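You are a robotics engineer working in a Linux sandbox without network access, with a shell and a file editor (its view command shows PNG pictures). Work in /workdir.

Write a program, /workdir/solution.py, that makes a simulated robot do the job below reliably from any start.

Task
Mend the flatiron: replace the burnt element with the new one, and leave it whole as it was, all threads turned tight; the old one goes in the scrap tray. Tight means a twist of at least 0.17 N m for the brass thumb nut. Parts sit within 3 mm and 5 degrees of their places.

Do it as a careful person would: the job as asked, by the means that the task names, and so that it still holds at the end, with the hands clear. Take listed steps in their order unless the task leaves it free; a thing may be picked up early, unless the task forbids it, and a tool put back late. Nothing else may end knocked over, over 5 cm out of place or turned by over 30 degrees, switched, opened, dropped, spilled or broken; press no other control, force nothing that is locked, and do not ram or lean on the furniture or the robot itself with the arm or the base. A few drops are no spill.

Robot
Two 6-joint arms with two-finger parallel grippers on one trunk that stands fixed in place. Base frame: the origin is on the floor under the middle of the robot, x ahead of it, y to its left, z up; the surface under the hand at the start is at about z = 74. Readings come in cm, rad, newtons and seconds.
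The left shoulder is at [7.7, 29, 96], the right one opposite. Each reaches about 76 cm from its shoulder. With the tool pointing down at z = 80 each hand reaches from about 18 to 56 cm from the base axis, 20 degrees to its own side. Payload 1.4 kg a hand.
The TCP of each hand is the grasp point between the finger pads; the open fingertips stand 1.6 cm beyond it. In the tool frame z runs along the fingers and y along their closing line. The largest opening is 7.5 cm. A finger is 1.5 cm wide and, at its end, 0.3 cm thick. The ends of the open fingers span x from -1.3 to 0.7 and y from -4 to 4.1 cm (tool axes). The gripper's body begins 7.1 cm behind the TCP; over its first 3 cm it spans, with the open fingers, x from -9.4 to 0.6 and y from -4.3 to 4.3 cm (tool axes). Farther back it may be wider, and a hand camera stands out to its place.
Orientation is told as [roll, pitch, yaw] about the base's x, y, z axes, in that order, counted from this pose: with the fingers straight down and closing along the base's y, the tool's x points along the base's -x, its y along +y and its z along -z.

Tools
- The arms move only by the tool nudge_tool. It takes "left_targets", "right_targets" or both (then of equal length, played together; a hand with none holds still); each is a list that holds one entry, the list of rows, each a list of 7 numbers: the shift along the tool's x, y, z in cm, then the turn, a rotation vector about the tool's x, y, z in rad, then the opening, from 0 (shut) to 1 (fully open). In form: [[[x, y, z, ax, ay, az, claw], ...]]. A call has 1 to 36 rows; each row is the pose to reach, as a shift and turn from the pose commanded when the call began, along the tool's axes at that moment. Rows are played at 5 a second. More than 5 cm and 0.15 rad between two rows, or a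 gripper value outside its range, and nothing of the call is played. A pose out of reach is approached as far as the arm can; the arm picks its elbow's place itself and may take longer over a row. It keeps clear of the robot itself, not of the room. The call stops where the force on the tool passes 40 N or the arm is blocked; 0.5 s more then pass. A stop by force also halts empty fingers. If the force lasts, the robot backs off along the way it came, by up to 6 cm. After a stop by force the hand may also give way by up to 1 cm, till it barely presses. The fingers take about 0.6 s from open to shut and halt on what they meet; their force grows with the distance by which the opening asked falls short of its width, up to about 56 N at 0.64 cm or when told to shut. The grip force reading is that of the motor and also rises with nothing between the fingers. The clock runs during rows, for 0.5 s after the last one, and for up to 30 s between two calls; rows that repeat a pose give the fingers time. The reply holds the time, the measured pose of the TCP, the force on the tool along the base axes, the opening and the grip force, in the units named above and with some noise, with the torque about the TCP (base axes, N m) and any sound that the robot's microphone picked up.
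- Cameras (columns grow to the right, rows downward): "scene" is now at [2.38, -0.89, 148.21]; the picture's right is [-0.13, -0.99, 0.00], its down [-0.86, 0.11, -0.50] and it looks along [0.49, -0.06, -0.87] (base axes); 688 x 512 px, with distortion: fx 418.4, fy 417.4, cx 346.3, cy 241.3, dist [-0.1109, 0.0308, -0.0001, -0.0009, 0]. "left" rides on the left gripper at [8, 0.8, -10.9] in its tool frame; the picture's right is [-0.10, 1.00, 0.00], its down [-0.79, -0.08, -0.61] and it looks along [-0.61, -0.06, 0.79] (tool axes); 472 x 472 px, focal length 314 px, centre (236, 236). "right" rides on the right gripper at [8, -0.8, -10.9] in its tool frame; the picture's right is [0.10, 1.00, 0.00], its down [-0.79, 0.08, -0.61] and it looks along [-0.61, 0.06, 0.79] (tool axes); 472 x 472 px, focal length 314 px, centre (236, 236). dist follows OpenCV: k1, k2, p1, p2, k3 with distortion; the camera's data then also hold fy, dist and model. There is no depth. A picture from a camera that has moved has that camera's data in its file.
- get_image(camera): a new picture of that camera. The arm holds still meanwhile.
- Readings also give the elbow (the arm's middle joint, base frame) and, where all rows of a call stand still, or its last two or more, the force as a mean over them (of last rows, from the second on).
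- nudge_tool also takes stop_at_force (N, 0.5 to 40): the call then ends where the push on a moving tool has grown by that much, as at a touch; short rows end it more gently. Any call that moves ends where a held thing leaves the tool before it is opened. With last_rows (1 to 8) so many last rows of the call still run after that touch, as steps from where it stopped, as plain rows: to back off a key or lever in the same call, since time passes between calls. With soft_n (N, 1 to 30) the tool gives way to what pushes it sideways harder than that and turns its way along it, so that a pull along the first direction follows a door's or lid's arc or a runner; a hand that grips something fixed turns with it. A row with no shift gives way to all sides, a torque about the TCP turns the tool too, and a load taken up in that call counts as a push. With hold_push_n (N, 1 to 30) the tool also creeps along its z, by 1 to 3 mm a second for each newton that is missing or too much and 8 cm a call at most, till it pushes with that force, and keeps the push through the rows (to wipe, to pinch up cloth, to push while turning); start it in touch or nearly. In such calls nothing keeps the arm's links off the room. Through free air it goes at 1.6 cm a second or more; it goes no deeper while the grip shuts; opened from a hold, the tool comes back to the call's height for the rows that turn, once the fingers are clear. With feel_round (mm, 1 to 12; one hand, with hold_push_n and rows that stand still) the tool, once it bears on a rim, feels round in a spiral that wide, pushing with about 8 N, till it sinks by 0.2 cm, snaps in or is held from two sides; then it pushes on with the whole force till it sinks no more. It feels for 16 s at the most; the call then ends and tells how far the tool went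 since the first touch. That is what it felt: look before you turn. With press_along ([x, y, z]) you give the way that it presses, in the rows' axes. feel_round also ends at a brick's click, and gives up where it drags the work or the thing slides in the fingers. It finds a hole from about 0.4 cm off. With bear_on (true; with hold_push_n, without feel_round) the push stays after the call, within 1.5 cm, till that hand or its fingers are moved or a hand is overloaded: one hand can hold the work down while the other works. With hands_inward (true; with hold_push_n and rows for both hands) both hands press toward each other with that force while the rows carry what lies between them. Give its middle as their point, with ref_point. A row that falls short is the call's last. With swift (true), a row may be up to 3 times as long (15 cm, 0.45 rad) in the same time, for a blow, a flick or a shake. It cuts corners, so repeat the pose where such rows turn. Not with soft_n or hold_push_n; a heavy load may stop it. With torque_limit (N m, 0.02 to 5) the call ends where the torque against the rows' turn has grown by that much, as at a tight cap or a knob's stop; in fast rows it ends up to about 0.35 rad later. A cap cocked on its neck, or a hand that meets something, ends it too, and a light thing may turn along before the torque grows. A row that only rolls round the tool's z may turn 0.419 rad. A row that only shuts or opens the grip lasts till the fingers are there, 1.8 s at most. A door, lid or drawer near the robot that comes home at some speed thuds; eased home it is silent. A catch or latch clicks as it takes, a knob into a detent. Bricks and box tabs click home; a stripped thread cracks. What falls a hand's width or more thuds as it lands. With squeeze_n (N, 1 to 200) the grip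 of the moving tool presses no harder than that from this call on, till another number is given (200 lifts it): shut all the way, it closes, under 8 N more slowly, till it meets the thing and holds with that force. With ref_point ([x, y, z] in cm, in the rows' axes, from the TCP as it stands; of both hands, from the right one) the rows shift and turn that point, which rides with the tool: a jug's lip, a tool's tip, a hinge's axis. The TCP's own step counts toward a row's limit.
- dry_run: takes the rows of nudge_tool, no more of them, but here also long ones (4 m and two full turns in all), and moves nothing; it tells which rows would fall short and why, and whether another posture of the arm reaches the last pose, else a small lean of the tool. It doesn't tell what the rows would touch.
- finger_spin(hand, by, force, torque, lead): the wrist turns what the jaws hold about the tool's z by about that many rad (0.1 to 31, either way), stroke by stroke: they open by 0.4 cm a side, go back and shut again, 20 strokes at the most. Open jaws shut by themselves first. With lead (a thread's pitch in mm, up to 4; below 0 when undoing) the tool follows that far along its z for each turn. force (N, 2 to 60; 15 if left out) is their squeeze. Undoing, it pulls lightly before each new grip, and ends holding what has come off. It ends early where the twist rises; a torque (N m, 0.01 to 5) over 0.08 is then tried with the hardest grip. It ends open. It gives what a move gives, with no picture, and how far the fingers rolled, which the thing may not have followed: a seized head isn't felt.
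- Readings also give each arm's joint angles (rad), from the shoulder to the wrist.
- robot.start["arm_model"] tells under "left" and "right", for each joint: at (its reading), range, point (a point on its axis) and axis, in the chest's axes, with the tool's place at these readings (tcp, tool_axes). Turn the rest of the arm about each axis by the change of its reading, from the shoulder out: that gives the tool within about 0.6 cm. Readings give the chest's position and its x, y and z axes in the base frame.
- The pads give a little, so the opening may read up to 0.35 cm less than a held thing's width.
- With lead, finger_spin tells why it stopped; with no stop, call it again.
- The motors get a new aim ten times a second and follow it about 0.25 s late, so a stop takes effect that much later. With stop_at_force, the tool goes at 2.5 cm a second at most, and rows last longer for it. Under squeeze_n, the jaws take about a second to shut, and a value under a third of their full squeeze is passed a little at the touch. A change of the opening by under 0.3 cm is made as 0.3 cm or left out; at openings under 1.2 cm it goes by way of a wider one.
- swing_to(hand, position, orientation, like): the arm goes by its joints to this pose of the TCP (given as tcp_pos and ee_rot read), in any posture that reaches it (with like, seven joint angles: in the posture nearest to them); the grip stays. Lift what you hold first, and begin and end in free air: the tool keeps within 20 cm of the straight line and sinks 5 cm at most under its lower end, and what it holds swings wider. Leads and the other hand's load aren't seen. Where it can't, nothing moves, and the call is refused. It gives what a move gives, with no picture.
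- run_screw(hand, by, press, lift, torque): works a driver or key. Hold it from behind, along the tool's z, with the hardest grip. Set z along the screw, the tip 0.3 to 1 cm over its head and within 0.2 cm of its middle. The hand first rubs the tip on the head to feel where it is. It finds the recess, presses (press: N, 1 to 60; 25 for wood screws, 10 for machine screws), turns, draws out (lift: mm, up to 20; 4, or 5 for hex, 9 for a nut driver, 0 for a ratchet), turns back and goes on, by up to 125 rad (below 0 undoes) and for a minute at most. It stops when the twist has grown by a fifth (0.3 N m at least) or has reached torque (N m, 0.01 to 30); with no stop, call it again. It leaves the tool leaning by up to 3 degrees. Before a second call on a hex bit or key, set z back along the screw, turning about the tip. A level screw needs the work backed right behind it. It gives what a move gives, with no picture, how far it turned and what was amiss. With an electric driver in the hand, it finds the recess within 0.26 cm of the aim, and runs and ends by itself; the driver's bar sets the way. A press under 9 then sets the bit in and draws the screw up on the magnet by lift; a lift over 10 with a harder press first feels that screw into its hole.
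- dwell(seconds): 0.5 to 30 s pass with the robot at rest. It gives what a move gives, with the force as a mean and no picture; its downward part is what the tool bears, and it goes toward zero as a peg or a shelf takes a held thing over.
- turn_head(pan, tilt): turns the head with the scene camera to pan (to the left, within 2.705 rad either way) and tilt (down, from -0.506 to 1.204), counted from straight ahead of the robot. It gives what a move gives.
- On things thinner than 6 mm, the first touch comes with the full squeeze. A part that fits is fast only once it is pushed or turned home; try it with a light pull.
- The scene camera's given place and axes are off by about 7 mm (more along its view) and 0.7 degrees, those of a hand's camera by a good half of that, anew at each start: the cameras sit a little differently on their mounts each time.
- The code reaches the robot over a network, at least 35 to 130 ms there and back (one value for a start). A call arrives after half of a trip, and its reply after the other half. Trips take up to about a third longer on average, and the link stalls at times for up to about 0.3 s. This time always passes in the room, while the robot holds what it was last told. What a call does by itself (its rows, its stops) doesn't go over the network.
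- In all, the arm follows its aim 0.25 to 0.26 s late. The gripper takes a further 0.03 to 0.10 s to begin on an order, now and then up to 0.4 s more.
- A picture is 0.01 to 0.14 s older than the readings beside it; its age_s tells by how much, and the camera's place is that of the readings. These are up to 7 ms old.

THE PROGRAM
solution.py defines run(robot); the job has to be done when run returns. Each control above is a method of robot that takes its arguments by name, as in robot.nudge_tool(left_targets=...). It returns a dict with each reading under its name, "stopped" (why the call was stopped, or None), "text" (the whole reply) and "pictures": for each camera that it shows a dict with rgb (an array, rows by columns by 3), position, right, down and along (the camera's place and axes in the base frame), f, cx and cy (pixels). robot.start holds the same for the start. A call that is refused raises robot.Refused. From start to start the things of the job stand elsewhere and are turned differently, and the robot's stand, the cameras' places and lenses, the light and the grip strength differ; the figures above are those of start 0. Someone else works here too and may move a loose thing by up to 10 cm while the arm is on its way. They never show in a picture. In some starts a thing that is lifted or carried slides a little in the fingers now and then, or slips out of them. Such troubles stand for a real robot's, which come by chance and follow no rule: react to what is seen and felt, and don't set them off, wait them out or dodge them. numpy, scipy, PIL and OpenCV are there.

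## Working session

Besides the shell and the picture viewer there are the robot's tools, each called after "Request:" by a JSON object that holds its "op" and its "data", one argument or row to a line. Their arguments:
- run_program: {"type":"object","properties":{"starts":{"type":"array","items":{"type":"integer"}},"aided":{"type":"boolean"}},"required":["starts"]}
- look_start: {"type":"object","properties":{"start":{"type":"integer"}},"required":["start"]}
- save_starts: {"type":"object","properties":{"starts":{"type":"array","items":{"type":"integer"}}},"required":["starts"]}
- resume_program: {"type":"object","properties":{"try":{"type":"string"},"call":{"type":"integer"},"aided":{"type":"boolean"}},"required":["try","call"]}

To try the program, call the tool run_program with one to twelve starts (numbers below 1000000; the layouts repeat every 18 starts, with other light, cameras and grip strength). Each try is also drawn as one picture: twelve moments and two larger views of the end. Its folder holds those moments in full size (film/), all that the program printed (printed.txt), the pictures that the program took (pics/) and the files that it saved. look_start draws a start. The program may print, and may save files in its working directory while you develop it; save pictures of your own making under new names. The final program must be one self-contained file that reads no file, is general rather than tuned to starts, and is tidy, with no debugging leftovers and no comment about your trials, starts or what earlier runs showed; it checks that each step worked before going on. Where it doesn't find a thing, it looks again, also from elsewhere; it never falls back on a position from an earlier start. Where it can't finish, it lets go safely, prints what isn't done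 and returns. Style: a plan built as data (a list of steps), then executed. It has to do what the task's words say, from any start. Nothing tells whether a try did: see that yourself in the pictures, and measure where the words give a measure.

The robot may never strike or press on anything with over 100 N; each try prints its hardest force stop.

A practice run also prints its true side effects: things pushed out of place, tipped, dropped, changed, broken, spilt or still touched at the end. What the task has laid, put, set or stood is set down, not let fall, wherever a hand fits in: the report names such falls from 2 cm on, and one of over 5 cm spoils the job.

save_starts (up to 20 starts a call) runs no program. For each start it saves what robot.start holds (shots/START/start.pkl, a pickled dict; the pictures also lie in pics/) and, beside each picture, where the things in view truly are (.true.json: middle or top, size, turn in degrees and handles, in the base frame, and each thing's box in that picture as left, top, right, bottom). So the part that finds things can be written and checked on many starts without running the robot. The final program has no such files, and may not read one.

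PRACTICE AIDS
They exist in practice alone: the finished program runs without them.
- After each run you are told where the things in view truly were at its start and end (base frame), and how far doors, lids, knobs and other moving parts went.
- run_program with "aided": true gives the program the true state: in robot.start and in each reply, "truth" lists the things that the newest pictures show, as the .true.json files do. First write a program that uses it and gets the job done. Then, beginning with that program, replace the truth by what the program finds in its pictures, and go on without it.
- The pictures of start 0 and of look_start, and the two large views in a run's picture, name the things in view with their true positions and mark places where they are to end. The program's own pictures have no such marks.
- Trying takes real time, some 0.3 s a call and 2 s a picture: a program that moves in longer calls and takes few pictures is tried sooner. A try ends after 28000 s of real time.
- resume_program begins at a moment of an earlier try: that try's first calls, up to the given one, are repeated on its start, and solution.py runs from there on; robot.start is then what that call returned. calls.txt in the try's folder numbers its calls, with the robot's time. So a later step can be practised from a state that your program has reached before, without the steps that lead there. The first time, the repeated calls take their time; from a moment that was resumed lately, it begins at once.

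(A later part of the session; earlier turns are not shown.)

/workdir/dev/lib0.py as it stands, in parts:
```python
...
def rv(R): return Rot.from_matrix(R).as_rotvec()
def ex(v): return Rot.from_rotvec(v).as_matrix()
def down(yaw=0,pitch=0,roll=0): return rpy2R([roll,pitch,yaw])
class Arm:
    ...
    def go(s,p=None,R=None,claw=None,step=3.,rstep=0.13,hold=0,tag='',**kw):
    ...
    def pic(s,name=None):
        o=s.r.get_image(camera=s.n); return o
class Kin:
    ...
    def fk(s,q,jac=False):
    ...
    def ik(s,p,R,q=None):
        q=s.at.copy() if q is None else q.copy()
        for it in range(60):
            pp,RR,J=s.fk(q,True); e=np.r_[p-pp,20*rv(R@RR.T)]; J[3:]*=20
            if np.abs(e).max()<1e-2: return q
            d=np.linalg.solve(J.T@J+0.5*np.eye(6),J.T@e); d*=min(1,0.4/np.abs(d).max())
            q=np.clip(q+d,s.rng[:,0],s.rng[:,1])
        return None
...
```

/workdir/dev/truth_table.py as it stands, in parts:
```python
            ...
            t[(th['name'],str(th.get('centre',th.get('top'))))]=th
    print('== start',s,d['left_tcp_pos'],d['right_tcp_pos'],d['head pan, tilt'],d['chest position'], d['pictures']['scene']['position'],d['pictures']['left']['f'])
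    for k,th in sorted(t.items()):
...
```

View /workdir/view/m.png

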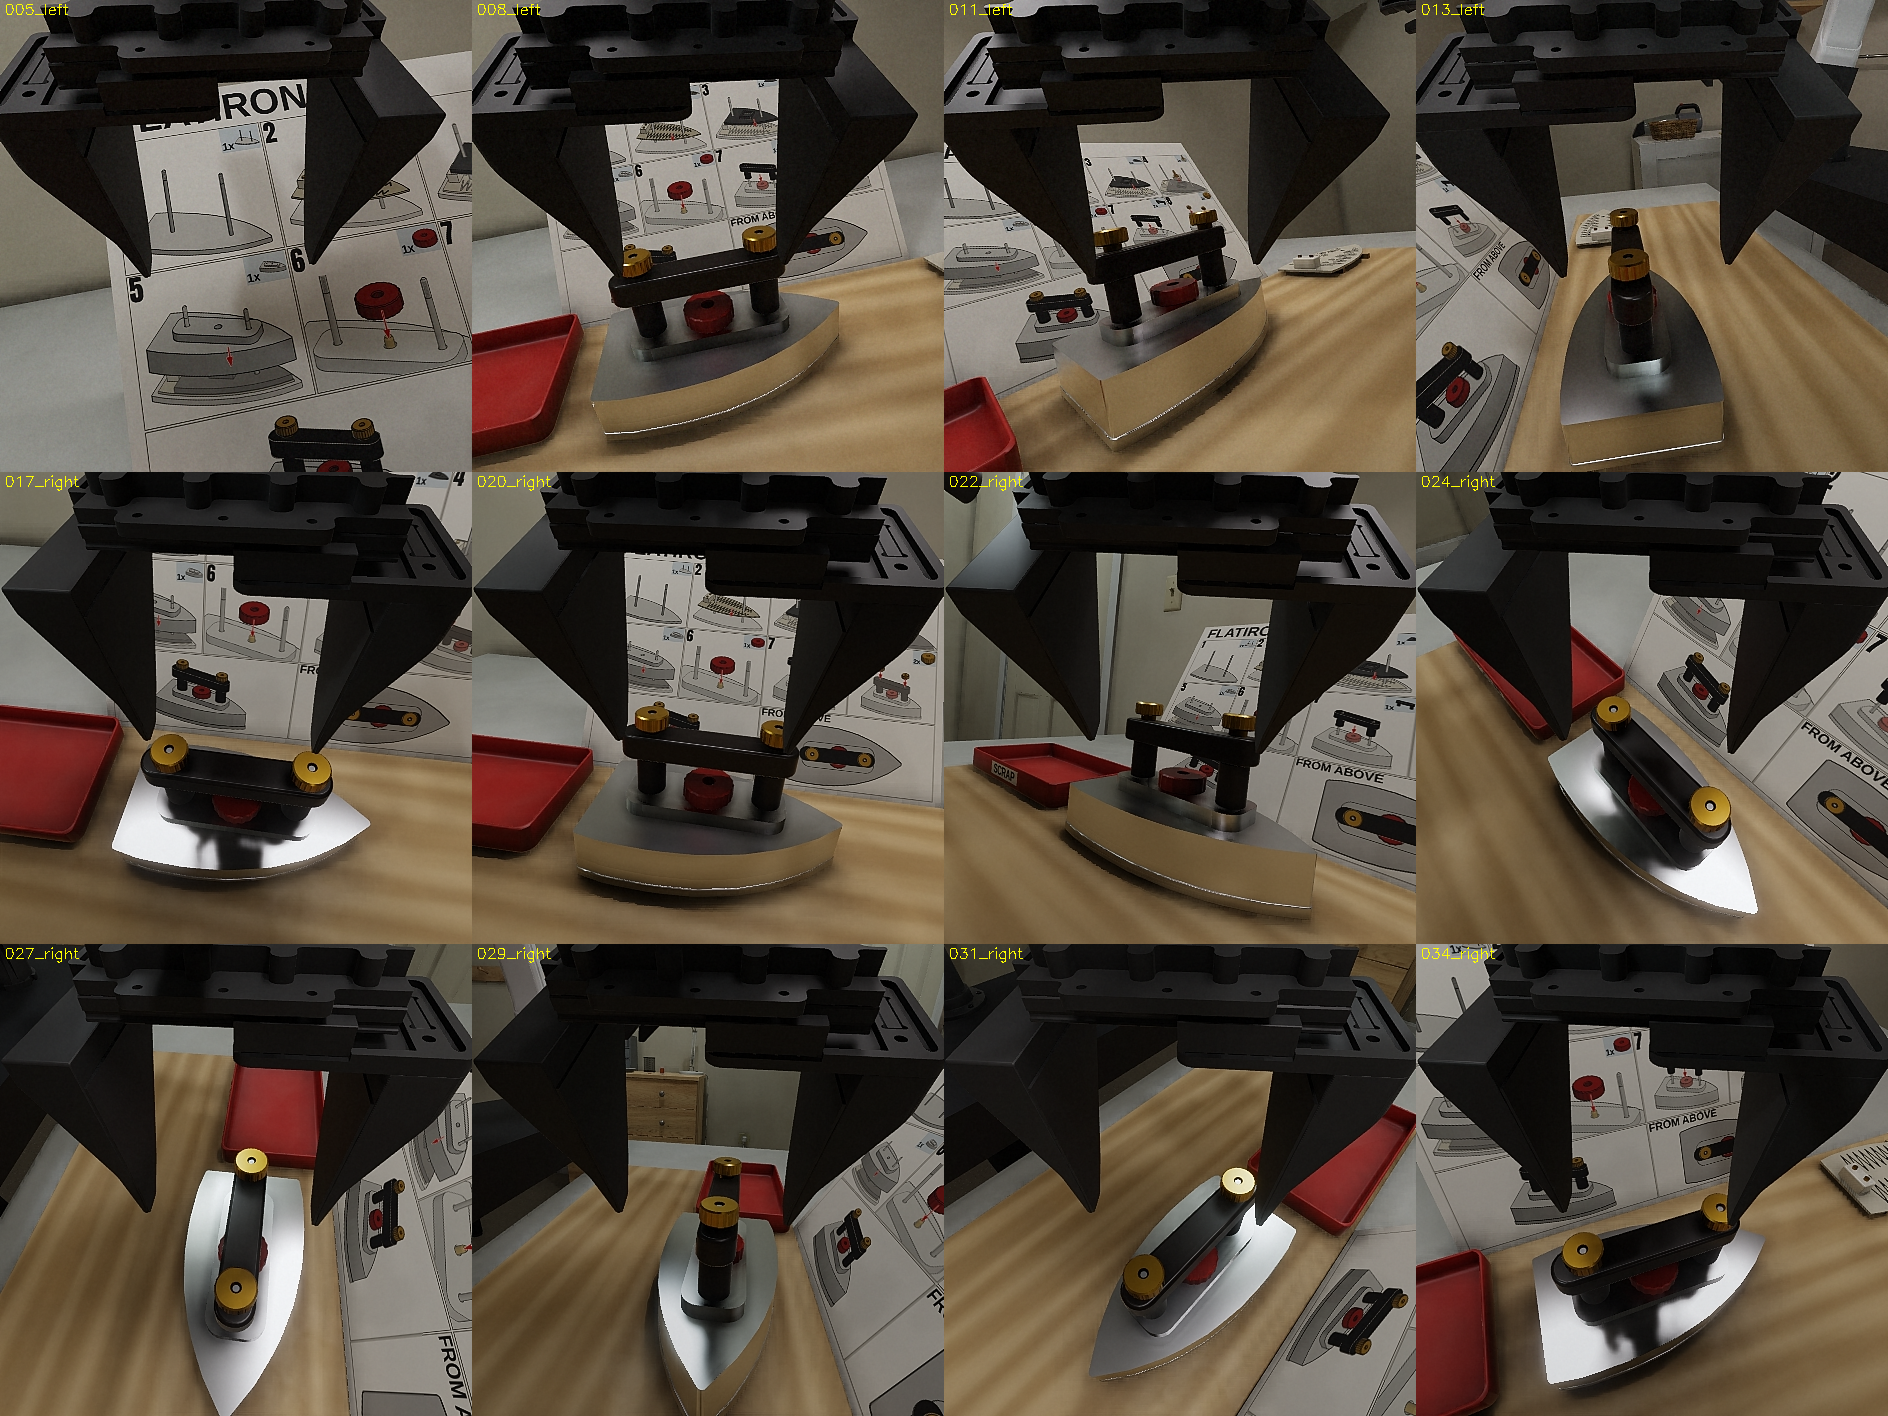

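View /workdir/view/m2.png

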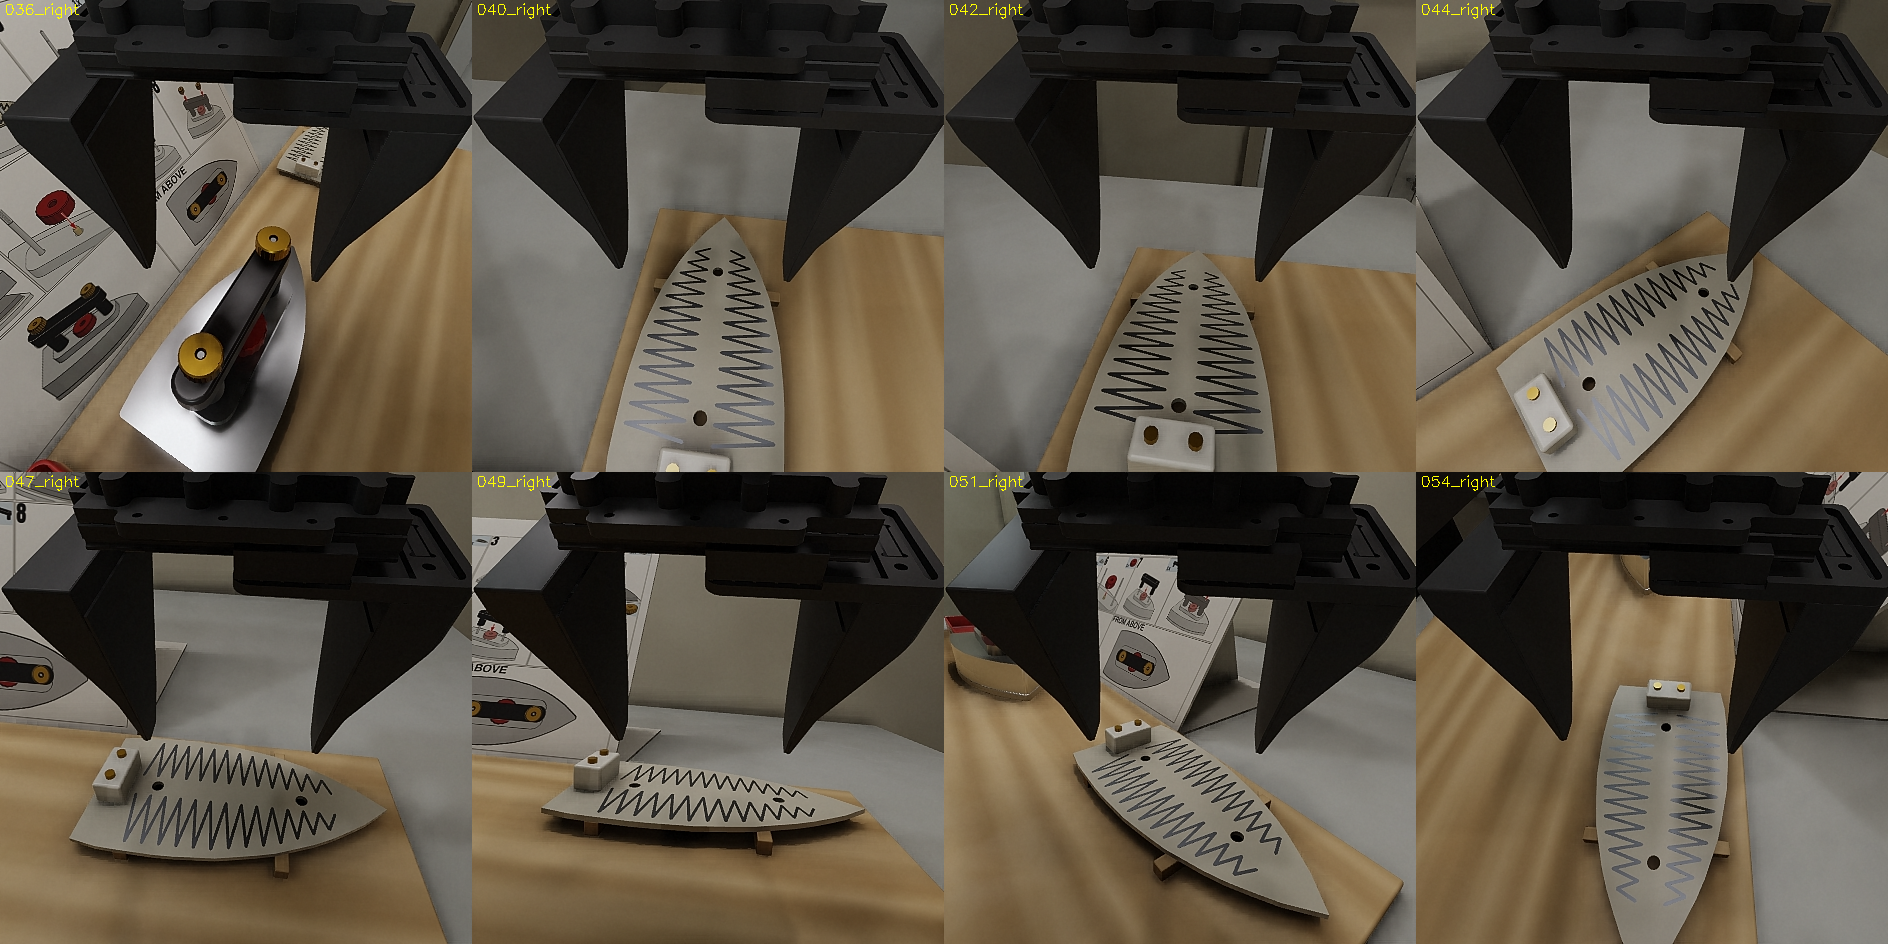

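```bash
cd /workdir; cat > dev/e3.py <<'E'
def run(robot):
    L=Arm(robot,'left'); A=Arm(robot,'right'); K={n:Kin(robot.start,n) for n in ('left','right')}
    rec=[]
    T={t['name']:t for t in robot.start['truth']}
    c=np.array(T['soleplate']['centre'])
    def snap(a,tag):
        o=a.pic(); rec.append(dict(arm=a.n,p=a.p,R=a.R,q=a.q,gap=a.gap,pic=o['pictures'][a.n],truth=o.get('truth'),tag=tag,cp=a.cp.copy(),cR=a.cR.copy(),F=a.F))
    def visit(a,p,R,tag=''):
        q=K[a.n].ik(p,R)
        if q is None or q[2]<0.5 or abs(q[5])>1.9 or q[3]>1.45: return False
        a.go(p,R,hold=2); snap(a,tag); return True
    rng=np.random.default_rng(1)
    L.go([25,38,100])
    for a,sg in ((A,-1),(L,1)):
        n=0
        a.go([38,10*sg,95],down(0,-.2))
        while n<26:
            p=np.array([rng.uniform(28,46),-5+sg*rng.uniform(-6,16),rng.uniform(92,97)])
            yaw=np.interp(n,[0,8,24,26],[0,-1,1,.5])*1.0+rng.normal()*.15-sg*0.15
            n+=visit(a,p,down(yaw,rng.uniform(-.6,0.05),rng.uniform(-.25,.25)),'rand')
        p0=np.array([42,-5+5*sg,93.]); R=down(0,-.1)
        for d in np.vstack([np.eye(3),-np.eye(3)])[[0,3,1,4,2,5]]:
            a.go(p0+2*d,R); visit(a,p0,R,'back')
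        for d in np.vstack([np.eye(3),-np.eye(3)])[[0,3,1,4,2,5]]:
            a.go(p0,ex(.15*d)@R); visit(a,p0,R,'backr')
        a.go([25,38*sg,100],down())
    pickle.dump((robot.start,rec),open('rec.pkl','wb'))
E
cat dev/lib0.py dev/e3.py > solution.py; python3 -c "
import pickle
r=pickle.load(open('runs/003_start0/rec.pkl','rb'))
print(r[4]['truth'])"
```

```text
[{'name': 'soleplate', 'centre': [40.8, -5.1, 80.9], 'size': [20.4, 10.8, 12.0], 'yaw': -92.0, 'tilt': 0, 'foot_top_z': [74.9, 86.9]}, {'name': 'new element', 'centre': [43.9, -39.2, 76.6], 'size': [18.6, 9.1, 1.9], 'yaw': -91.0, 'tilt': 0, 'foot_top_z': [75.7, 77.6]}, {'name': 'chrome cover', 'centre': [40.8, -5.1, 78.0], 'size': [20.3, 10.6, 4.6], 'yaw': -92.0, 'tilt': 0, 'foot_top_z': [75.7, 80.3]}, {'name': 'red heat knob', 'centre': [40.8, -4.1, 80.9], 'size': [4.0, 4.0, 1.3], 'yaw': -92.0, 'tilt': 0, 'foot_top_z': [80.3, 81.6]}, {'name': 'black iron handle', 'centre': [40.8, -3.9, 82.9], 'size': [13.5, 2.6, 5.2], 'yaw': -92.0, 'tilt': 0, 'foot_top_z': [80.3, 85.5]}, {'name': 'brass thumb nut', 'centre': [40.9, 0.6, 86.3], 'size': [2.5, 2.5, 1.6], 'yaw': -92.0, 'tilt': 0, 'foot_top_z': [85.5, 87.1]}, {'name': 'brass thumb nut', 'centre': [40.7, -8.8, 86.3], 'size': [2.5, 2.5, 1.6], 'yaw': -92.0, 'tilt': 0, 'foot_top_z': [85.5, 87.1]}, {'name': 'scrap', 'top': [43.5, 20.1, 75.3], 'size': [20.9, 11.9], 'yaw': -91.0}, {'name': 'iron repair board', 'centre': [34.2, -8.8, 74.8], 'size': [82.0, 32.0, 1.7], 'yaw': -91.0, 'tilt': 0, 'foot_top_z': [74.0, 75.7]}, {'name': 'iron leaflet', 'centre': [59.9, -9.1, 87.3], 'size': [42.0, 19.3, 26.5], 'yaw': -91.0, 'tilt': 0, 'foot_top_z': [74.0, 100.5]}, {'name': 'scrap tray', 'centre': [43.5, 20.1, 76.3], 'size': [21.5, 12.5, 2.8], 'yaw': -91.0, 'tilt': 0, 'foot_top_z':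 [74.9, 77.7]}]
```

Request:
{"op": "run_program", "data": {
  "starts": [0,2],
  "aided": true
}}

```text
start 0: the program ran to its end; ended at 160 s after 157 calls; force stops 0; side effects: none; picture: runs/004_start0/film.png
truly, at the start (base frame, cm): soleplate middle [40.8, -5.1, 80.9], turned -92.0 degrees; new element middle [43.9, -39.2, 76.6], turned -91.0 degrees; chrome cover middle [40.8, -5.1, 78.0], turned -92.0 degrees; red heat knob middle [40.8, -4.1, 80.9], turned -92.0 degrees; black iron handle middle [40.8, -3.9, 82.9], turned -92.0 degrees; brass thumb nut middle [40.9, 0.6, 86.3], turned -92.0 degrees; brass thumb nut middle [40.7, -8.8, 86.3], turned -92.0 degrees; scrap top [43.5, 20.1, 75.3], turned -91.0 degrees; iron repair board middle [34.2, -8.8, 74.8], turned -91.0 degrees; scrap tray middle [43.5, 20.1, 76.3], turned -91.0 degrees; iron leaflet middle [59.9, -9.1, 87.3], turned -91.0 degrees
truly, at the end (base frame, cm): soleplate middle [40.8, -5.1, 80.9], turned -92.0 degrees; new element middle [43.9, -39.2, 76.6], turned -91.0 degrees; chrome cover middle [40.8, -5.1, 78.0], turned -92.0 degrees; red heat knob middle [40.8, -4.1, 80.9], turned -92.0 degrees; black iron handle middle [40.8, -3.9, 82.9], turned -92.0 degrees; brass thumb nut middle [40.9, 0.6, 86.3], turned -92.0 degrees; brass thumb nut middle [40.7, -8.8, 86.3], turned -92.0 degrees; scrap top [43.5, 20.1, 75.3], turned -91.0 degrees; scrap tray middle [43.5, 20.1, 76.3], turned -91.0 degrees; iron repair board middle [34.2, -8.8, 74.8], turned -91.0 degrees
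 rerr [-1.8   1.19 16.65] F [-1.   0.  -0.5] T [-0.05 -0.02 -0.02] gap 7.5 gf 0.0 q [0.648 0.913 0.    0.691 1.471 1.614 0.937] stop None
 left t 146.1 p [36.92 -0.74 93.25] err [-3.08 -0.74  0.25] rerr [ 0.25  3.11 16.49] F [-0.9  0.9 -0.3] T [-0.02 -0.01 -0.04] gap 7.5 gf 0.0 q [0.716 0.771 0.    0.937 1.417 1.616 1.   ] stop None
 left t 147.0 p [38.18  1.67 93.06] err [-3.82 -0.33  0.06] rerr [ 0.56  3.34 16.69] F [-1.3  0.6 -0.2] T [-0.02 -0.01 -0.01] gap 7.5 gf 0.1 q [0.656 0.745 0.    0.99  1.395 1.616 0.946] stop None
 left t 148.0 p [40.46 -2.99 92.89] err [-1.54 -0.99 -0.11] rerr [-2.75  0.24 16.36] F [ 0.1  0.2 -2.4] T [-0.06 -0.09  0.01] gap 7.5 gf 0.0 q [0.703 0.937 0.    0.649 1.466 1.62  0.99 ] stop None
 left t 148.8 p [39.83 -1.26 94.85] err [-2.17 -1.26 -0.15] rerr [-2.39  0.52 16.4 ] F [ 1.9 -0.9 -0.2] T [-0.04 -0.06  0.03] gap 7.5 gf 0.1 q [0.684 0.857 0.    0.721 1.484 1.618 0.97 ] stop None
 left t 149.8 p [38.66 -0.35 90.81] err [-3.34 -0.35 -0.19] rerr [ 0.52  3.21 16.45] F [-0.7  0.3 -0.1] T [0.01 0.02 0.01] gap 7.5 gf 0.0 q [0.686 0.833 0.    0.93  1.37  1.618 0.972] stop None
 left t 150.8 p [39.31 -0.52 92.23] err [-2.69 -0.52 -0.77] rerr [-6.19  0.55 16.47] F [-0.9  1.2 -0.5] T [-0.03 -0.05 -0.02] gap 7.5 gf 0.1 q [0.693 0.892 0.    0.761 1.484 1.658 0.977] stop None
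 left t 152.0 p [38.64 -0.13 91.88] err [-3.36 -0.13 -1.12] rerr [-3.63  2.19 16.71] F [ 2.2 -2.2  0.2] T [0.02 0.04 0.04] gap 7.5 gf 0.1 q [0.635 0.599 0.    1.3   1.045 1.491 0.948] stop None
 left t 153.0 p [38.68 -0.17 92.14] err [-3.32 -0.17 -0.86] rerr [-4.15  1.44 16.47] F [-1.   0.6 -1.1] T [0.   0.03 0.01] gap 7.5 gf 0.0 q [0.627 0.843 0.    0.883 1.415 1.461 0.913] stop None
 left t 154.2 p [38.76 -0.   91.94] err [-3.24 -0.   -1.06] rerr [-4.13  2.51 16.57] F [ 0.9 -0.9  0.2] T [ 0.03  0.01 -0.01] gap 7.5 gf 0.0 q [0.707 0.635 0.    1.211 1.134 1.7   0.993] stop None
 left t 155.2 p [38.67 -0.1  92.28] err [-3.33 -0.1  -0.72] rerr [-4.08  1.41 16.05] F [-1.   1.4 -0.2] T [ 0.02 -0.03  0.01] gap 7.5 gf 0.1 q [0.665 0.707 0.    1.087 1.267 1.593 1.096] stop None
 left t 156.6 p [38.93  0.01 92.3 ] err [-3.07  0.01 -0.7 ] rerr [-4.13  1.6  17.11] F [ 1.4 -0.4  0.2] T [0.02 0.01 0.04] gap 7.5 gf 0.0 q [0.668 0.74  0.    1.031 1.271 1.574 0.82 ] stop None
 left t 160.0 p [14.12 29.55 96.86] err [-10.88  -8.45  -3.14] rerr [-3.77  0.88 15.62] F [ 0.   0.  -0.6] T [-0.01  0.03  0.  ] gap 7.5 gf 0.1 q [-0.147 -0.576  0.     2.285  1.45   1.504  0.126] stop None

start 2: the program ran to its end; ended at 155 s after 157 calls; force stops 0; side effects: none; picture: runs/004_start2/film.png
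truly, at the start (base frame, cm): soleplate middle [38.6, -1.7, 80.9], turned -89.0 degrees; new element middle [44.7, -38.4, 76.6], turned -89.0 degrees; chrome cover middle [38.6, -1.7, 78.0], turned -89.0 degrees; red heat knob middle [38.5, -0.8, 80.9], turned -89.0 degrees; black iron handle middle [38.5, -0.5, 82.9], turned -89.0 degrees; brass thumb nut middle [38.5, 3.9, 86.3], turned -89.0 degrees; brass thumb nut middle [38.6, -5.5, 86.3], turned -89.0 degrees; scrap top [42.3, 20.9, 75.3], turned -89.0 degrees; iron repair board middle [34.0, -8.3, 74.8], turned -89.0 degrees; scrap tray middle [42.3, 20.9, 76.3], turned -89.0 degrees; iron leaflet middle [59.7, -7.7, 87.3], turned -89.0 degrees
truly, at the end (base frame, cm): soleplate middle [38.6, -1.7, 80.9], turned -89.0 degrees; new element middle [44.7, -38.4, 76.6], turned -89.0 degrees; chrome cover middle [38.6, -1.7, 78.0], turned -89.0 degrees; red heat knob middle [38.5, -0.8, 80.9], turned -89.0 degrees; black iron handle middle [38.5, -0.5, 82.9], turned -89.0 degrees; brass thumb nut middle [38.5, 3.9, 86.3], turned -89.0 degrees; brass thumb nut middle [38.6, -5.5, 86.3], turned -89.0 degrees; scrap top [42.3, 20.9, 75.3], turned -89.0 degrees; scrap tray middle [42.3, 20.9, 76.3], turned -89.0 degrees; iron repair board middle [34.0, -8.3, 74.8], turned -89.0 degrees
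 3.49 19.93] F [-0.5  1.  -0.8] T [0.04 0.02 0.01] gap 7.51 gf 0.0 q [0.649 0.901 0.    0.695 1.536 1.613 0.997] stop None
 left t 141.4 p [36.45 -0.91 93.03] err [-3.55 -0.91  0.03] rerr [ 0.82  4.06 19.69] F [ 2.  -1.8  0.5] T [ 0.02  0.   -0.01] gap 7.51 gf 0.1 q [0.721 0.775 0.    0.946 1.429 1.613 1.063] stop None
 left t 142.2 p [37.57  1.43 93.38] err [-4.43 -0.57  0.38] rerr [ 0.3   3.62 19.88] F [ 1.8 -2.5  0.4] T [-0.01  0.01  0.01] gap 7.51 gf 0.0 q [0.663 0.724 0.    1.016 1.395 1.611 1.009] stop None
 left t 143.2 p [39.   -1.79 93.81] err [-3.    0.21  0.81] rerr [-0.62  2.87 19.81] F [-0.8  1.8 -0.7] T [0.   0.02 0.02] gap 7.51 gf 0.0 q [0.698 0.902 0.    0.682 1.531 1.613 1.044] stop None
 left t 144.0 p [38.58 -0.91 94.1 ] err [-3.42 -0.91 -0.9 ] rerr [ 0.14  3.53 19.76] F [ 2.3 -1.9  0.5] T [0.   0.04 0.  ] gap 7.51 gf 0.1 q [0.689 0.867 0.    0.737 1.529 1.611 1.033] stop None
 left t 144.9 p [38.2  -0.83 90.31] err [-3.8  -0.83 -0.69] rerr [ 0.15  3.53 19.64] F [ 1.9 -1.6  0.4] T [-0.03 -0.01 -0.01] gap 7.51 gf 0.1 q [0.695 0.817 0.    0.976 1.337 1.611 1.037] stop None
 left t 145.9 p [38.59 -0.77 91.89] err [-3.41 -0.77 -1.11] rerr [-4.99  1.81 19.69] F [-0.7  0.7 -0.7] T [ 0.02  0.01 -0.02] gap 7.51 gf 0.1 q [0.703 0.911 0.    0.745 1.518 1.655 1.042] stop None
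 left t 147.1 p [38.44 -0.85 91.4 ] err [-3.56 -0.85 -1.6 ] rerr [-3.81  2.07 19.97] F [ 0.9 -0.7  0.9] T [0.02 0.02 0.04] gap 7.51 gf 0.0 q [0.653 0.597 0.    1.321 1.018 1.504 1.021] stop None
 left t 148.0 p [38.22 -0.6  91.64] err [-3.78 -0.6  -1.36] rerr [-3.91  2.01 20.07] F [-0.9  2.6 -0.5] T [-0.02 -0.05 -0.03] gap 7.51 gf 0.1 q [0.635 0.824 0.    0.939 1.381 1.457 0.983] stop None
 left t 149.3 p [38.47 -0.79 91.34] err [-3.53 -0.79 -1.66] rerr [-4.08  2.65 19.71] F [ 2.6 -2.2  0.4] T [ 0.01  0.05 -0.01] gap 7.51 gf 0.1 q [0.724 0.653 0.    1.206 1.136 1.71  1.066] stop None
 left t 150.2 p [38.32 -0.65 91.56] err [-3.68 -0.65 -1.44] rerr [-3.91  1.9  19.76] F [-1.2  1.3 -0.8] T [ 0.   -0.04  0.  ] gap 7.51 gf 0.1 q [0.675 0.71  0.    1.112 1.251 1.593 1.173] stop None
 left t 151.6 p [38.35 -0.52 91.67] err [-3.65 -0.52 -1.33] rerr [-3.8   2.13 20.37] F [-2.3  2.5 -1.2] T [-0.01  0.02 -0.01] gap 7.51 gf 0.1 q [0.682 0.737 0.    1.061 1.253 1.578 0.89 ] stop None
 left t 154.8 p [15.02 24.3  96.04] err [ -9.98 -13.7   -3.96] rerr [-3.79  0.73 18.25] F [-0.4 -1.1 -0.8] T [ 0.02 -0.02  0.03] gap 7.51 gf 0.1 q [ 0.237 -0.546  0.     2.302  1.37   1.504  0.557] stop None
```

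```bash
cd /workdir; cat > dev/sfm.py <<'E'
import sys,pickle,cv2,numpy as np
sys.path.insert(0,'dev')
from lib0 import *
import scipy.sparse as sp, scipy.sparse.linalg as spl
def camof(p): 
    return Rot.from_matrix(np.array([p['right'],p['down'],p['along']]).T).as_matrix(),np.array(p['position'],float)
def sfm(rec):
    N=len(rec); masks={}
    for a in ('left','right'):
        ims=[r['pic']['rgb'].max(2) for r in rec if r['arm']==a]
        if not ims: continue
        m=np.percentile(ims,75,axis=0)<62
        masks[a]=(~(cv2.dilate(m.astype(np.uint8),np.ones((15,15),np.uint8))>0)).astype(np.uint8)
    sift=cv2.SIFT_create(contrastThreshold=0.02,enable_precise_upscale=True)
    F=[]
    for r in rec:
        k,d=sift.detectAndCompute(cv2.cvtColor(r['pic']['rgb'],cv2.COLOR_RGB2GRAY),masks[r['arm']])
        keep=[i for i,x in enumerate(k) if x.size<14]
        F.append(((np.array([k[i].pt for i in keep])+0.5-236)/r['pic']['f'],d[keep]))
    C=[camof(r['pic']) for r in rec]
    par={}
    def find(x):
        while par.setdefault(x,x)!=x: par[x]=par[par[x]]; x=par[x]
        return x
    bf=cv2.BFMatcher()
    for i in range(N):
        for j in range(i):
            m=[a for a,b in bf.knnMatch(F[i][1],F[j][1],k=2) if a.distance<0.65*b.distance]
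            if len(m)<15: continue
            a=np.array([F[i][0][x.queryIdx] for x in m]); b=np.array([F[j][0][x.trainIdx] for x in m])
            E,inl=cv2.findEssentialMat(a,b,np.eye(3),cv2.RANSAC,0.99,0.8/314)
            if E is None or inl.sum()<12: continue
            for x,ok in zip(m,inl.ravel()):
                if ok: par[find((i,x.queryIdx))]=find((j,x.trainIdx))
    tr={}
    for x in list(par): tr.setdefault(find(x),[]).append(x)
    ci=[];pi=[];uv=[];X=[]
    for t in tr.values():
        t=list({(i,tuple(F[i][0][k].round(4))):(i,k) for i,k in t}.values())
        if len(t)<4 or len({i for i,k in t})<len(t): continue
        A=np.zeros((3,3));b=np.zeros(3)
        for i,k in t:
            d=C[i][0]@np.r_[F[i][0][k],1]; d/=np.linalg.norm(d); M=np.eye(3)-np.outer(d,d); A+=M;b+=M@C[i][1]
        if np.linalg.eigvalsh(A)[0]<0.02: continue
        x=np.linalg.solve(A,b)
        if min((C[i][0].T@(x-C[i][1]))[2] for i,k in t)<5: continue
        for i,k in t: ci.append(i);pi.append(len(X));uv.append(F[i][0][k])
        X.append(x)
    ci=np.array(ci);pi=np.array(pi);uv=np.array(uv);X=np.array(X)
    Rs=np.array([c[0] for c in C]);ts=np.array([c[1] for c in C]);R00=Rs.copy();t00=ts.copy()
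    for it in range(40):
        d=X[pi]-ts[ci]; x=np.einsum('nji,nj->ni',Rs[ci],d); e=(x[:,:2]/x[:,2:]-uv)*314
        s=max(0.6,15*0.8**it); w=1/np.sqrt(1+(e**2).sum(1)/s**2)/0.4
        Jp=np.zeros((len(ci),2,3)); Jp[:,0,0]=Jp[:,1,1]=1/x[:,2]; Jp[:,:,2]=-x[:,:2]/x[:,2:]**2
        JX=314*np.einsum('nab,ncb->nac',Jp,Rs[ci])*w[:,None,None]
        Jw=np.cross(JX,d[:,None,:])
        vals=np.concatenate([Jw,-JX,JX],2); cols=np.concatenate([6*ci[:,None]+np.arange(6),6*N+3*pi[:,None]+np.arange(3)],1)
        J=sp.csr_matrix((vals.ravel(),(np.repeat(np.arange(2*len(ci)),9),np.repeat(cols,2,0).ravel())),shape=(2*len(ci),6*N+3*len(X)))
        pw=np.r_[np.tile([1/.1**2]*3+[1/3**2]*3,N),np.full(3*len(X),1e-4)]
        pe=np.r_[np.hstack([Rot.from_matrix(Rs@R00.transpose(0,2,1)).as_rotvec(),ts-t00]).ravel(),np.zeros(3*len(X))]
        dx=-spl.spsolve((J.T@J+sp.diags(pw)).tocsc(),J.T@(e*w[:,None]).ravel()+pw*pe)
        c=dx[:6*N].reshape(N,6); Rs=Rot.from_rotvec(c[:,:3]).as_matrix()@Rs; ts=ts+c[:,3:]; X=X+dx[6*N:].reshape(-1,3)
    en=np.linalg.norm(e,axis=1)
    print('pts',len(X),'obs',len(ci),'med',np.median(en))
    return Rs,ts,X,np.bincount(ci[en<1],minlength=N)
if __name__=='__main__':
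    start,rec=pickle.load(open(sys.argv[1]+'/rec.pkl','rb'))
    out=sfm(rec); print(out[3]); pickle.dump(out,open('dev/sfm_'+sys.argv[1].split('/')[-1]+'.pkl','wb'))
E
time python3 dev/sfm.py runs/004_start0; python3 dev/sfm.py runs/004_start2
cat > dev/fitk.py <<'E'
import sys,pickle,numpy as np
sys.path.insert(0,'dev')
from sfm import *
from scipy.optimize import least_squares
run=sys.argv[1]
start,rec=pickle.load(open('runs/'+run+'/rec.pkl','rb')); Rs,ts,X,cnt=pickle.load(open('dev/sfm_'+run+'.pkl','rb'))
K={n:Kin(start,n) for n in ('left','right')}
use=[i for i in range(len(rec)) if cnt[i]>50]
# check fk versus readings and camera versus readings
for a in K:
    E=[];M=[]
    for r in rec:
        if r['arm']!=a: continue
        p,R=K[a].fk(r['q'][K[a].idx]); E.append(np.r_[p-r['p'],np.degrees(rv(R@r['R'].T))])
        Rc,tc=camof(r['pic']); M.append(np.r_[r['R'].T@(tc-r['p']),np.degrees(rv(r['R'].T@Rc))])
    print(a,'fk-read',np.mean(E,0),np.std(E,0),'\n mount',np.mean(M,0),np.std(M,0))
def res(x,show=False):
    out=[]
    for i in use:
        r=rec[i]; a=r['arm']; y=x[7:19] if a=='left' else x[19:31]
        q=r['q'][K[a].idx]; p0,R0_=K[a].fk(q); p,R,J=K[a].fk(q+y[:6],True)
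        Rc,tc=camof(r['pic']); Rm=R@ex(y[6:9])@R0_.T@Rc; tm=p+R@(R0_.T@(tc-p0)+y[9:12])
        Rt=ex(x[:3])@Rs[i]; tt=(1+x[6])*ex(x[:3])@(ts[i]-[40,0,90])+[40,0,90]+x[3:6]
        e=np.r_[(tt-tm),np.degrees(rv(Rt@Rm.T))]; out.append(e*[10,10,10,4,4,4])
        if show:
            w=rv(Rt@Rm.T); dq=np.linalg.solve(J,np.r_[tt-tm+np.cross(w,p-tm),w])
            print(i,a[0],r['tag'],cnt[i],e.round(2),'dq',np.degrees(dq).round(2),'q',q.round(2))
    return np.r_[np.ravel(out),x[7:]/np.tile([.1]*6+[.007]*3+[.3]*3,2)]
s=least_squares(res,np.zeros(31),loss='soft_l1'); res(s.x,True); x=s.x
print(np.degrees(x[:3]),x[3:7])
for y in (x[7:19],x[19:]): print(np.degrees(y[:9]),y[9:])
E
python3 dev/fitk.py 004_start0
```

```text
pts 370 obs 3453 med 0.23419612306958576
[65 41 63 52 94 61 46 81 53 13 61 74 45 59 35 89 90 77 93 48 51 87 42 50  8 60 47 43 45 48 48 51 51 48 49 37 49 45 30  2 77 54 22 49 11 32  4 20 14 42 65 74 48
 34 46 41 32 27 36 42 97 29 37  4]
pts 481 obs 4429 med 0.23989355016835243
[ 85  68  91  84  97  94  69 117  84  36  79 102  51 112  54  98  83  71  99  52  60 104  46  60   5  52  55  55  57  74  57  57  66  49  62  77  51  65  30
  16  62  53  34  53  33  52  15  41  41  66  70  80  68  30  68  53  32  37  46  56 108  35  62   0]
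left fk-read [ 0.001  0.009  0.007  0.009 -0.014  0.011] [0.026 0.023 0.025 0.062 0.056 0.061] 
 mount [  7.991   0.767 -10.894 -28.517 -31.406  91.793] [0.021 0.026 0.015 0.059 0.054 0.047]
right fk-read [-0.003  0.005  0.006  0.011  0.002  0.008] [0.023 0.027 0.027 0.045 0.064 0.054] 
 mount [  8.057  -0.739 -10.98  -30.624 -27.792  81.097] [0.03  0.033 0.018 0.042 0.046 0.038]
0 r rand 65 [-0.    0.03  0.07  0.07  0.13  0.16] dq [ 0.06  0.06 -0.19  0.21 -0.14 -0.06] q [0.36 0.08 1.96 0.76 1.75 0.38]
2 r rand 63 [-0.02  0.02  0.04  0.07  0.03 -0.14] dq [-0.   -0.04 -0.05  0.13 -0.02  0.17] q [ 0.55 -0.07  2.1   0.69  1.87  0.5 ]
3 r rand 52 [ 0.04 -0.24  0.06  0.07 -0.1   0.09] dq [-0.33 -0.36  0.25 -0.06 -0.13 -0.41] q [0.72 0.1  1.82 0.86 1.67 0.93]
4 r rand 94 [ 0.03  0.1   0.14 -0.08  0.48 -0.01] dq [ 0.09  0.4  -0.76  0.86 -0.05  0.14] q [0.37 0.23 1.75 0.64 1.73 0.68]
5 r rand 61 [ 0.07  0.02 -0.02 -0.12 -0.04 -0.14] dq [-0.03  0.13 -0.17  0.1   0.14  0.08] q [0.69 0.39 1.48 1.   1.69 1.18]
7 r rand 81 [ 0.04 -0.02  0.06 -0.01  0.1  -0.04] dq [-0.07  0.08 -0.22  0.21 -0.06 -0.02] q [0.65 0.41 1.38 1.17 1.8  1.35]
8 r rand 53 [-0.3  -0.11 -0.08  0.21 -0.31  0.44] dq [ 0.24 -0.81  0.86 -0.52 -0.03 -0.21] q [ 0.6  -0.16  2.08  0.97  1.99  1.3 ]
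10 r rand 61 [-0.11  0.24 -0.13 -0.02 -0.24 -0.01] dq [ 0.51  0.17  0.03 -0.06  0.16  0.61] q [0.72 0.15 1.74 1.26 2.07 1.56]
11 r rand 74 [-0.06  0.05 -0.08 -0.2  -0.1   0.08] dq [ 0.16 -0.04  0.16 -0.12  0.23  0.02] q [0.44 0.51 1.3  1.06 1.56 0.86]
13 r rand 59 [ 0.03 -0.04  0.09  0.07  0.22  0.14] dq [-0.09  0.08 -0.25  0.2  -0.24 -0.21] q [0.73 0.54 1.28 1.1  1.94 0.94]
15 r rand 89 [-0.03  0.12  0.05  0.08  0.2   0.09] dq [ 0.15  0.2  -0.36  0.32 -0.16  0.09] q [0.49 0.53 1.21 1.2  1.78 0.28]
16 r rand 90 [ 0.15 -0.02  0.06 -0.17  0.36 -0.22] dq [-0.19  0.5  -0.82  0.72 -0.03  0.06] q [0.56 0.53 1.35 0.82 1.66 0.46]
17 r rand 77 [ 0.03 -0.13 -0.05  0.12 -0.07 -0.  ] dq [-0.15 -0.33  0.63 -0.45 -0.06 -0.14] q [0.67 0.74 0.94 1.31 1.67 0.5 ]
18 r rand 93 [-0.01  0.04  0.07  0.08  0.13  0.15] dq [ 0.08  0.06 -0.18  0.2  -0.14 -0.04] q [0.41 0.21 1.68 0.99 1.74 0.37]
20 r rand 51 [-0.08 -0.04 -0.04 -0.14 -0.14 -0.13] dq [-0.02 -0.31  0.6  -0.41  0.18  0.09] q [ 0.27  0.64  1.06  1.32  1.31 -0.36]
21 r rand 87 [ 0.01 -0.09 -0.09  0.15 -0.01  0.11] dq [-0.12 -0.11  0.34 -0.35 -0.2  -0.17] q [ 0.6   0.25  1.8   0.63  1.74 -0.01]
25 r rand 60 [ 0.01  0.01 -0.   -0.04 -0.12 -0.02] dq [ 0.03 -0.03  0.04 -0.12  0.09  0.04] q [ 0.34  0.32  1.6   1.02  1.22 -0.47]
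31 r back 51 [ 0.01  0.04 -0.05 -0.14 -0.07 -0.16] dq [ 0.01  0.05  0.01 -0.05  0.16  0.17] q [0.48 0.63 1.19 1.23 1.62 0.47]
32 r backr 51 [ 0.01  0.01 -0.09 -0.07 -0.14 -0.15] dq [-0.02 -0.04  0.21 -0.25  0.13  0.12] q [0.48 0.63 1.18 1.24 1.61 0.47]
40 l rand 77 [ 0.13  0.15 -0.03  0.04  0.06 -0.  ] dq [-0.28  0.04  0.03 -0.03 -0.15 -0.24] q [0.74 0.42 1.57 0.57 1.7  0.34]
41 l rand 54 [-0.14 -0.16  0.   -0.05 -0.16  0.1 ] dq [ 0.33 -0.09  0.06 -0.05  0.19  0.4 ] q [0.72 0.26 1.76 0.77 1.69 0.35]
50 l rand 65 [ 0.    0.   -0.06  0.03  0.05 -0.08] dq [ 0.    0.05  0.07 -0.08 -0.05 -0.06] q [0.9  0.62 1.27 0.72 1.71 0.11]
51 l rand 74 [ 0.02 -0.    0.04  0.2   0.02  0.15] dq [-0.01  0.15 -0.32  0.31  0.19  0.07] q [0.7  0.66 1.06 0.91 1.6  0.25]
60 l rand 97 [-0.02 -0.03  0.05 -0.08  0.01 -0.2 ] dq [ 0.03  0.11 -0.29  0.07 -0.1  -0.17] q [0.81 0.79 0.78 1.33 1.93 1.34]
[ 1.073  1.142 -0.461] [-0.235  0.853 -1.049  0.025]
[ 0.193  0.943  0.773  2.11   1.735 -3.721 -0.14   0.533  0.078] [ 0.204 -0.172 -0.093]
[ 1.409  1.135  0.558 -0.183  1.169  0.058 -0.224  0.436  0.08 ] [-0.121 -0.258 -0.2  ]
real	0m11.740s
user	0m12.868s
sys	0m0.651s
```

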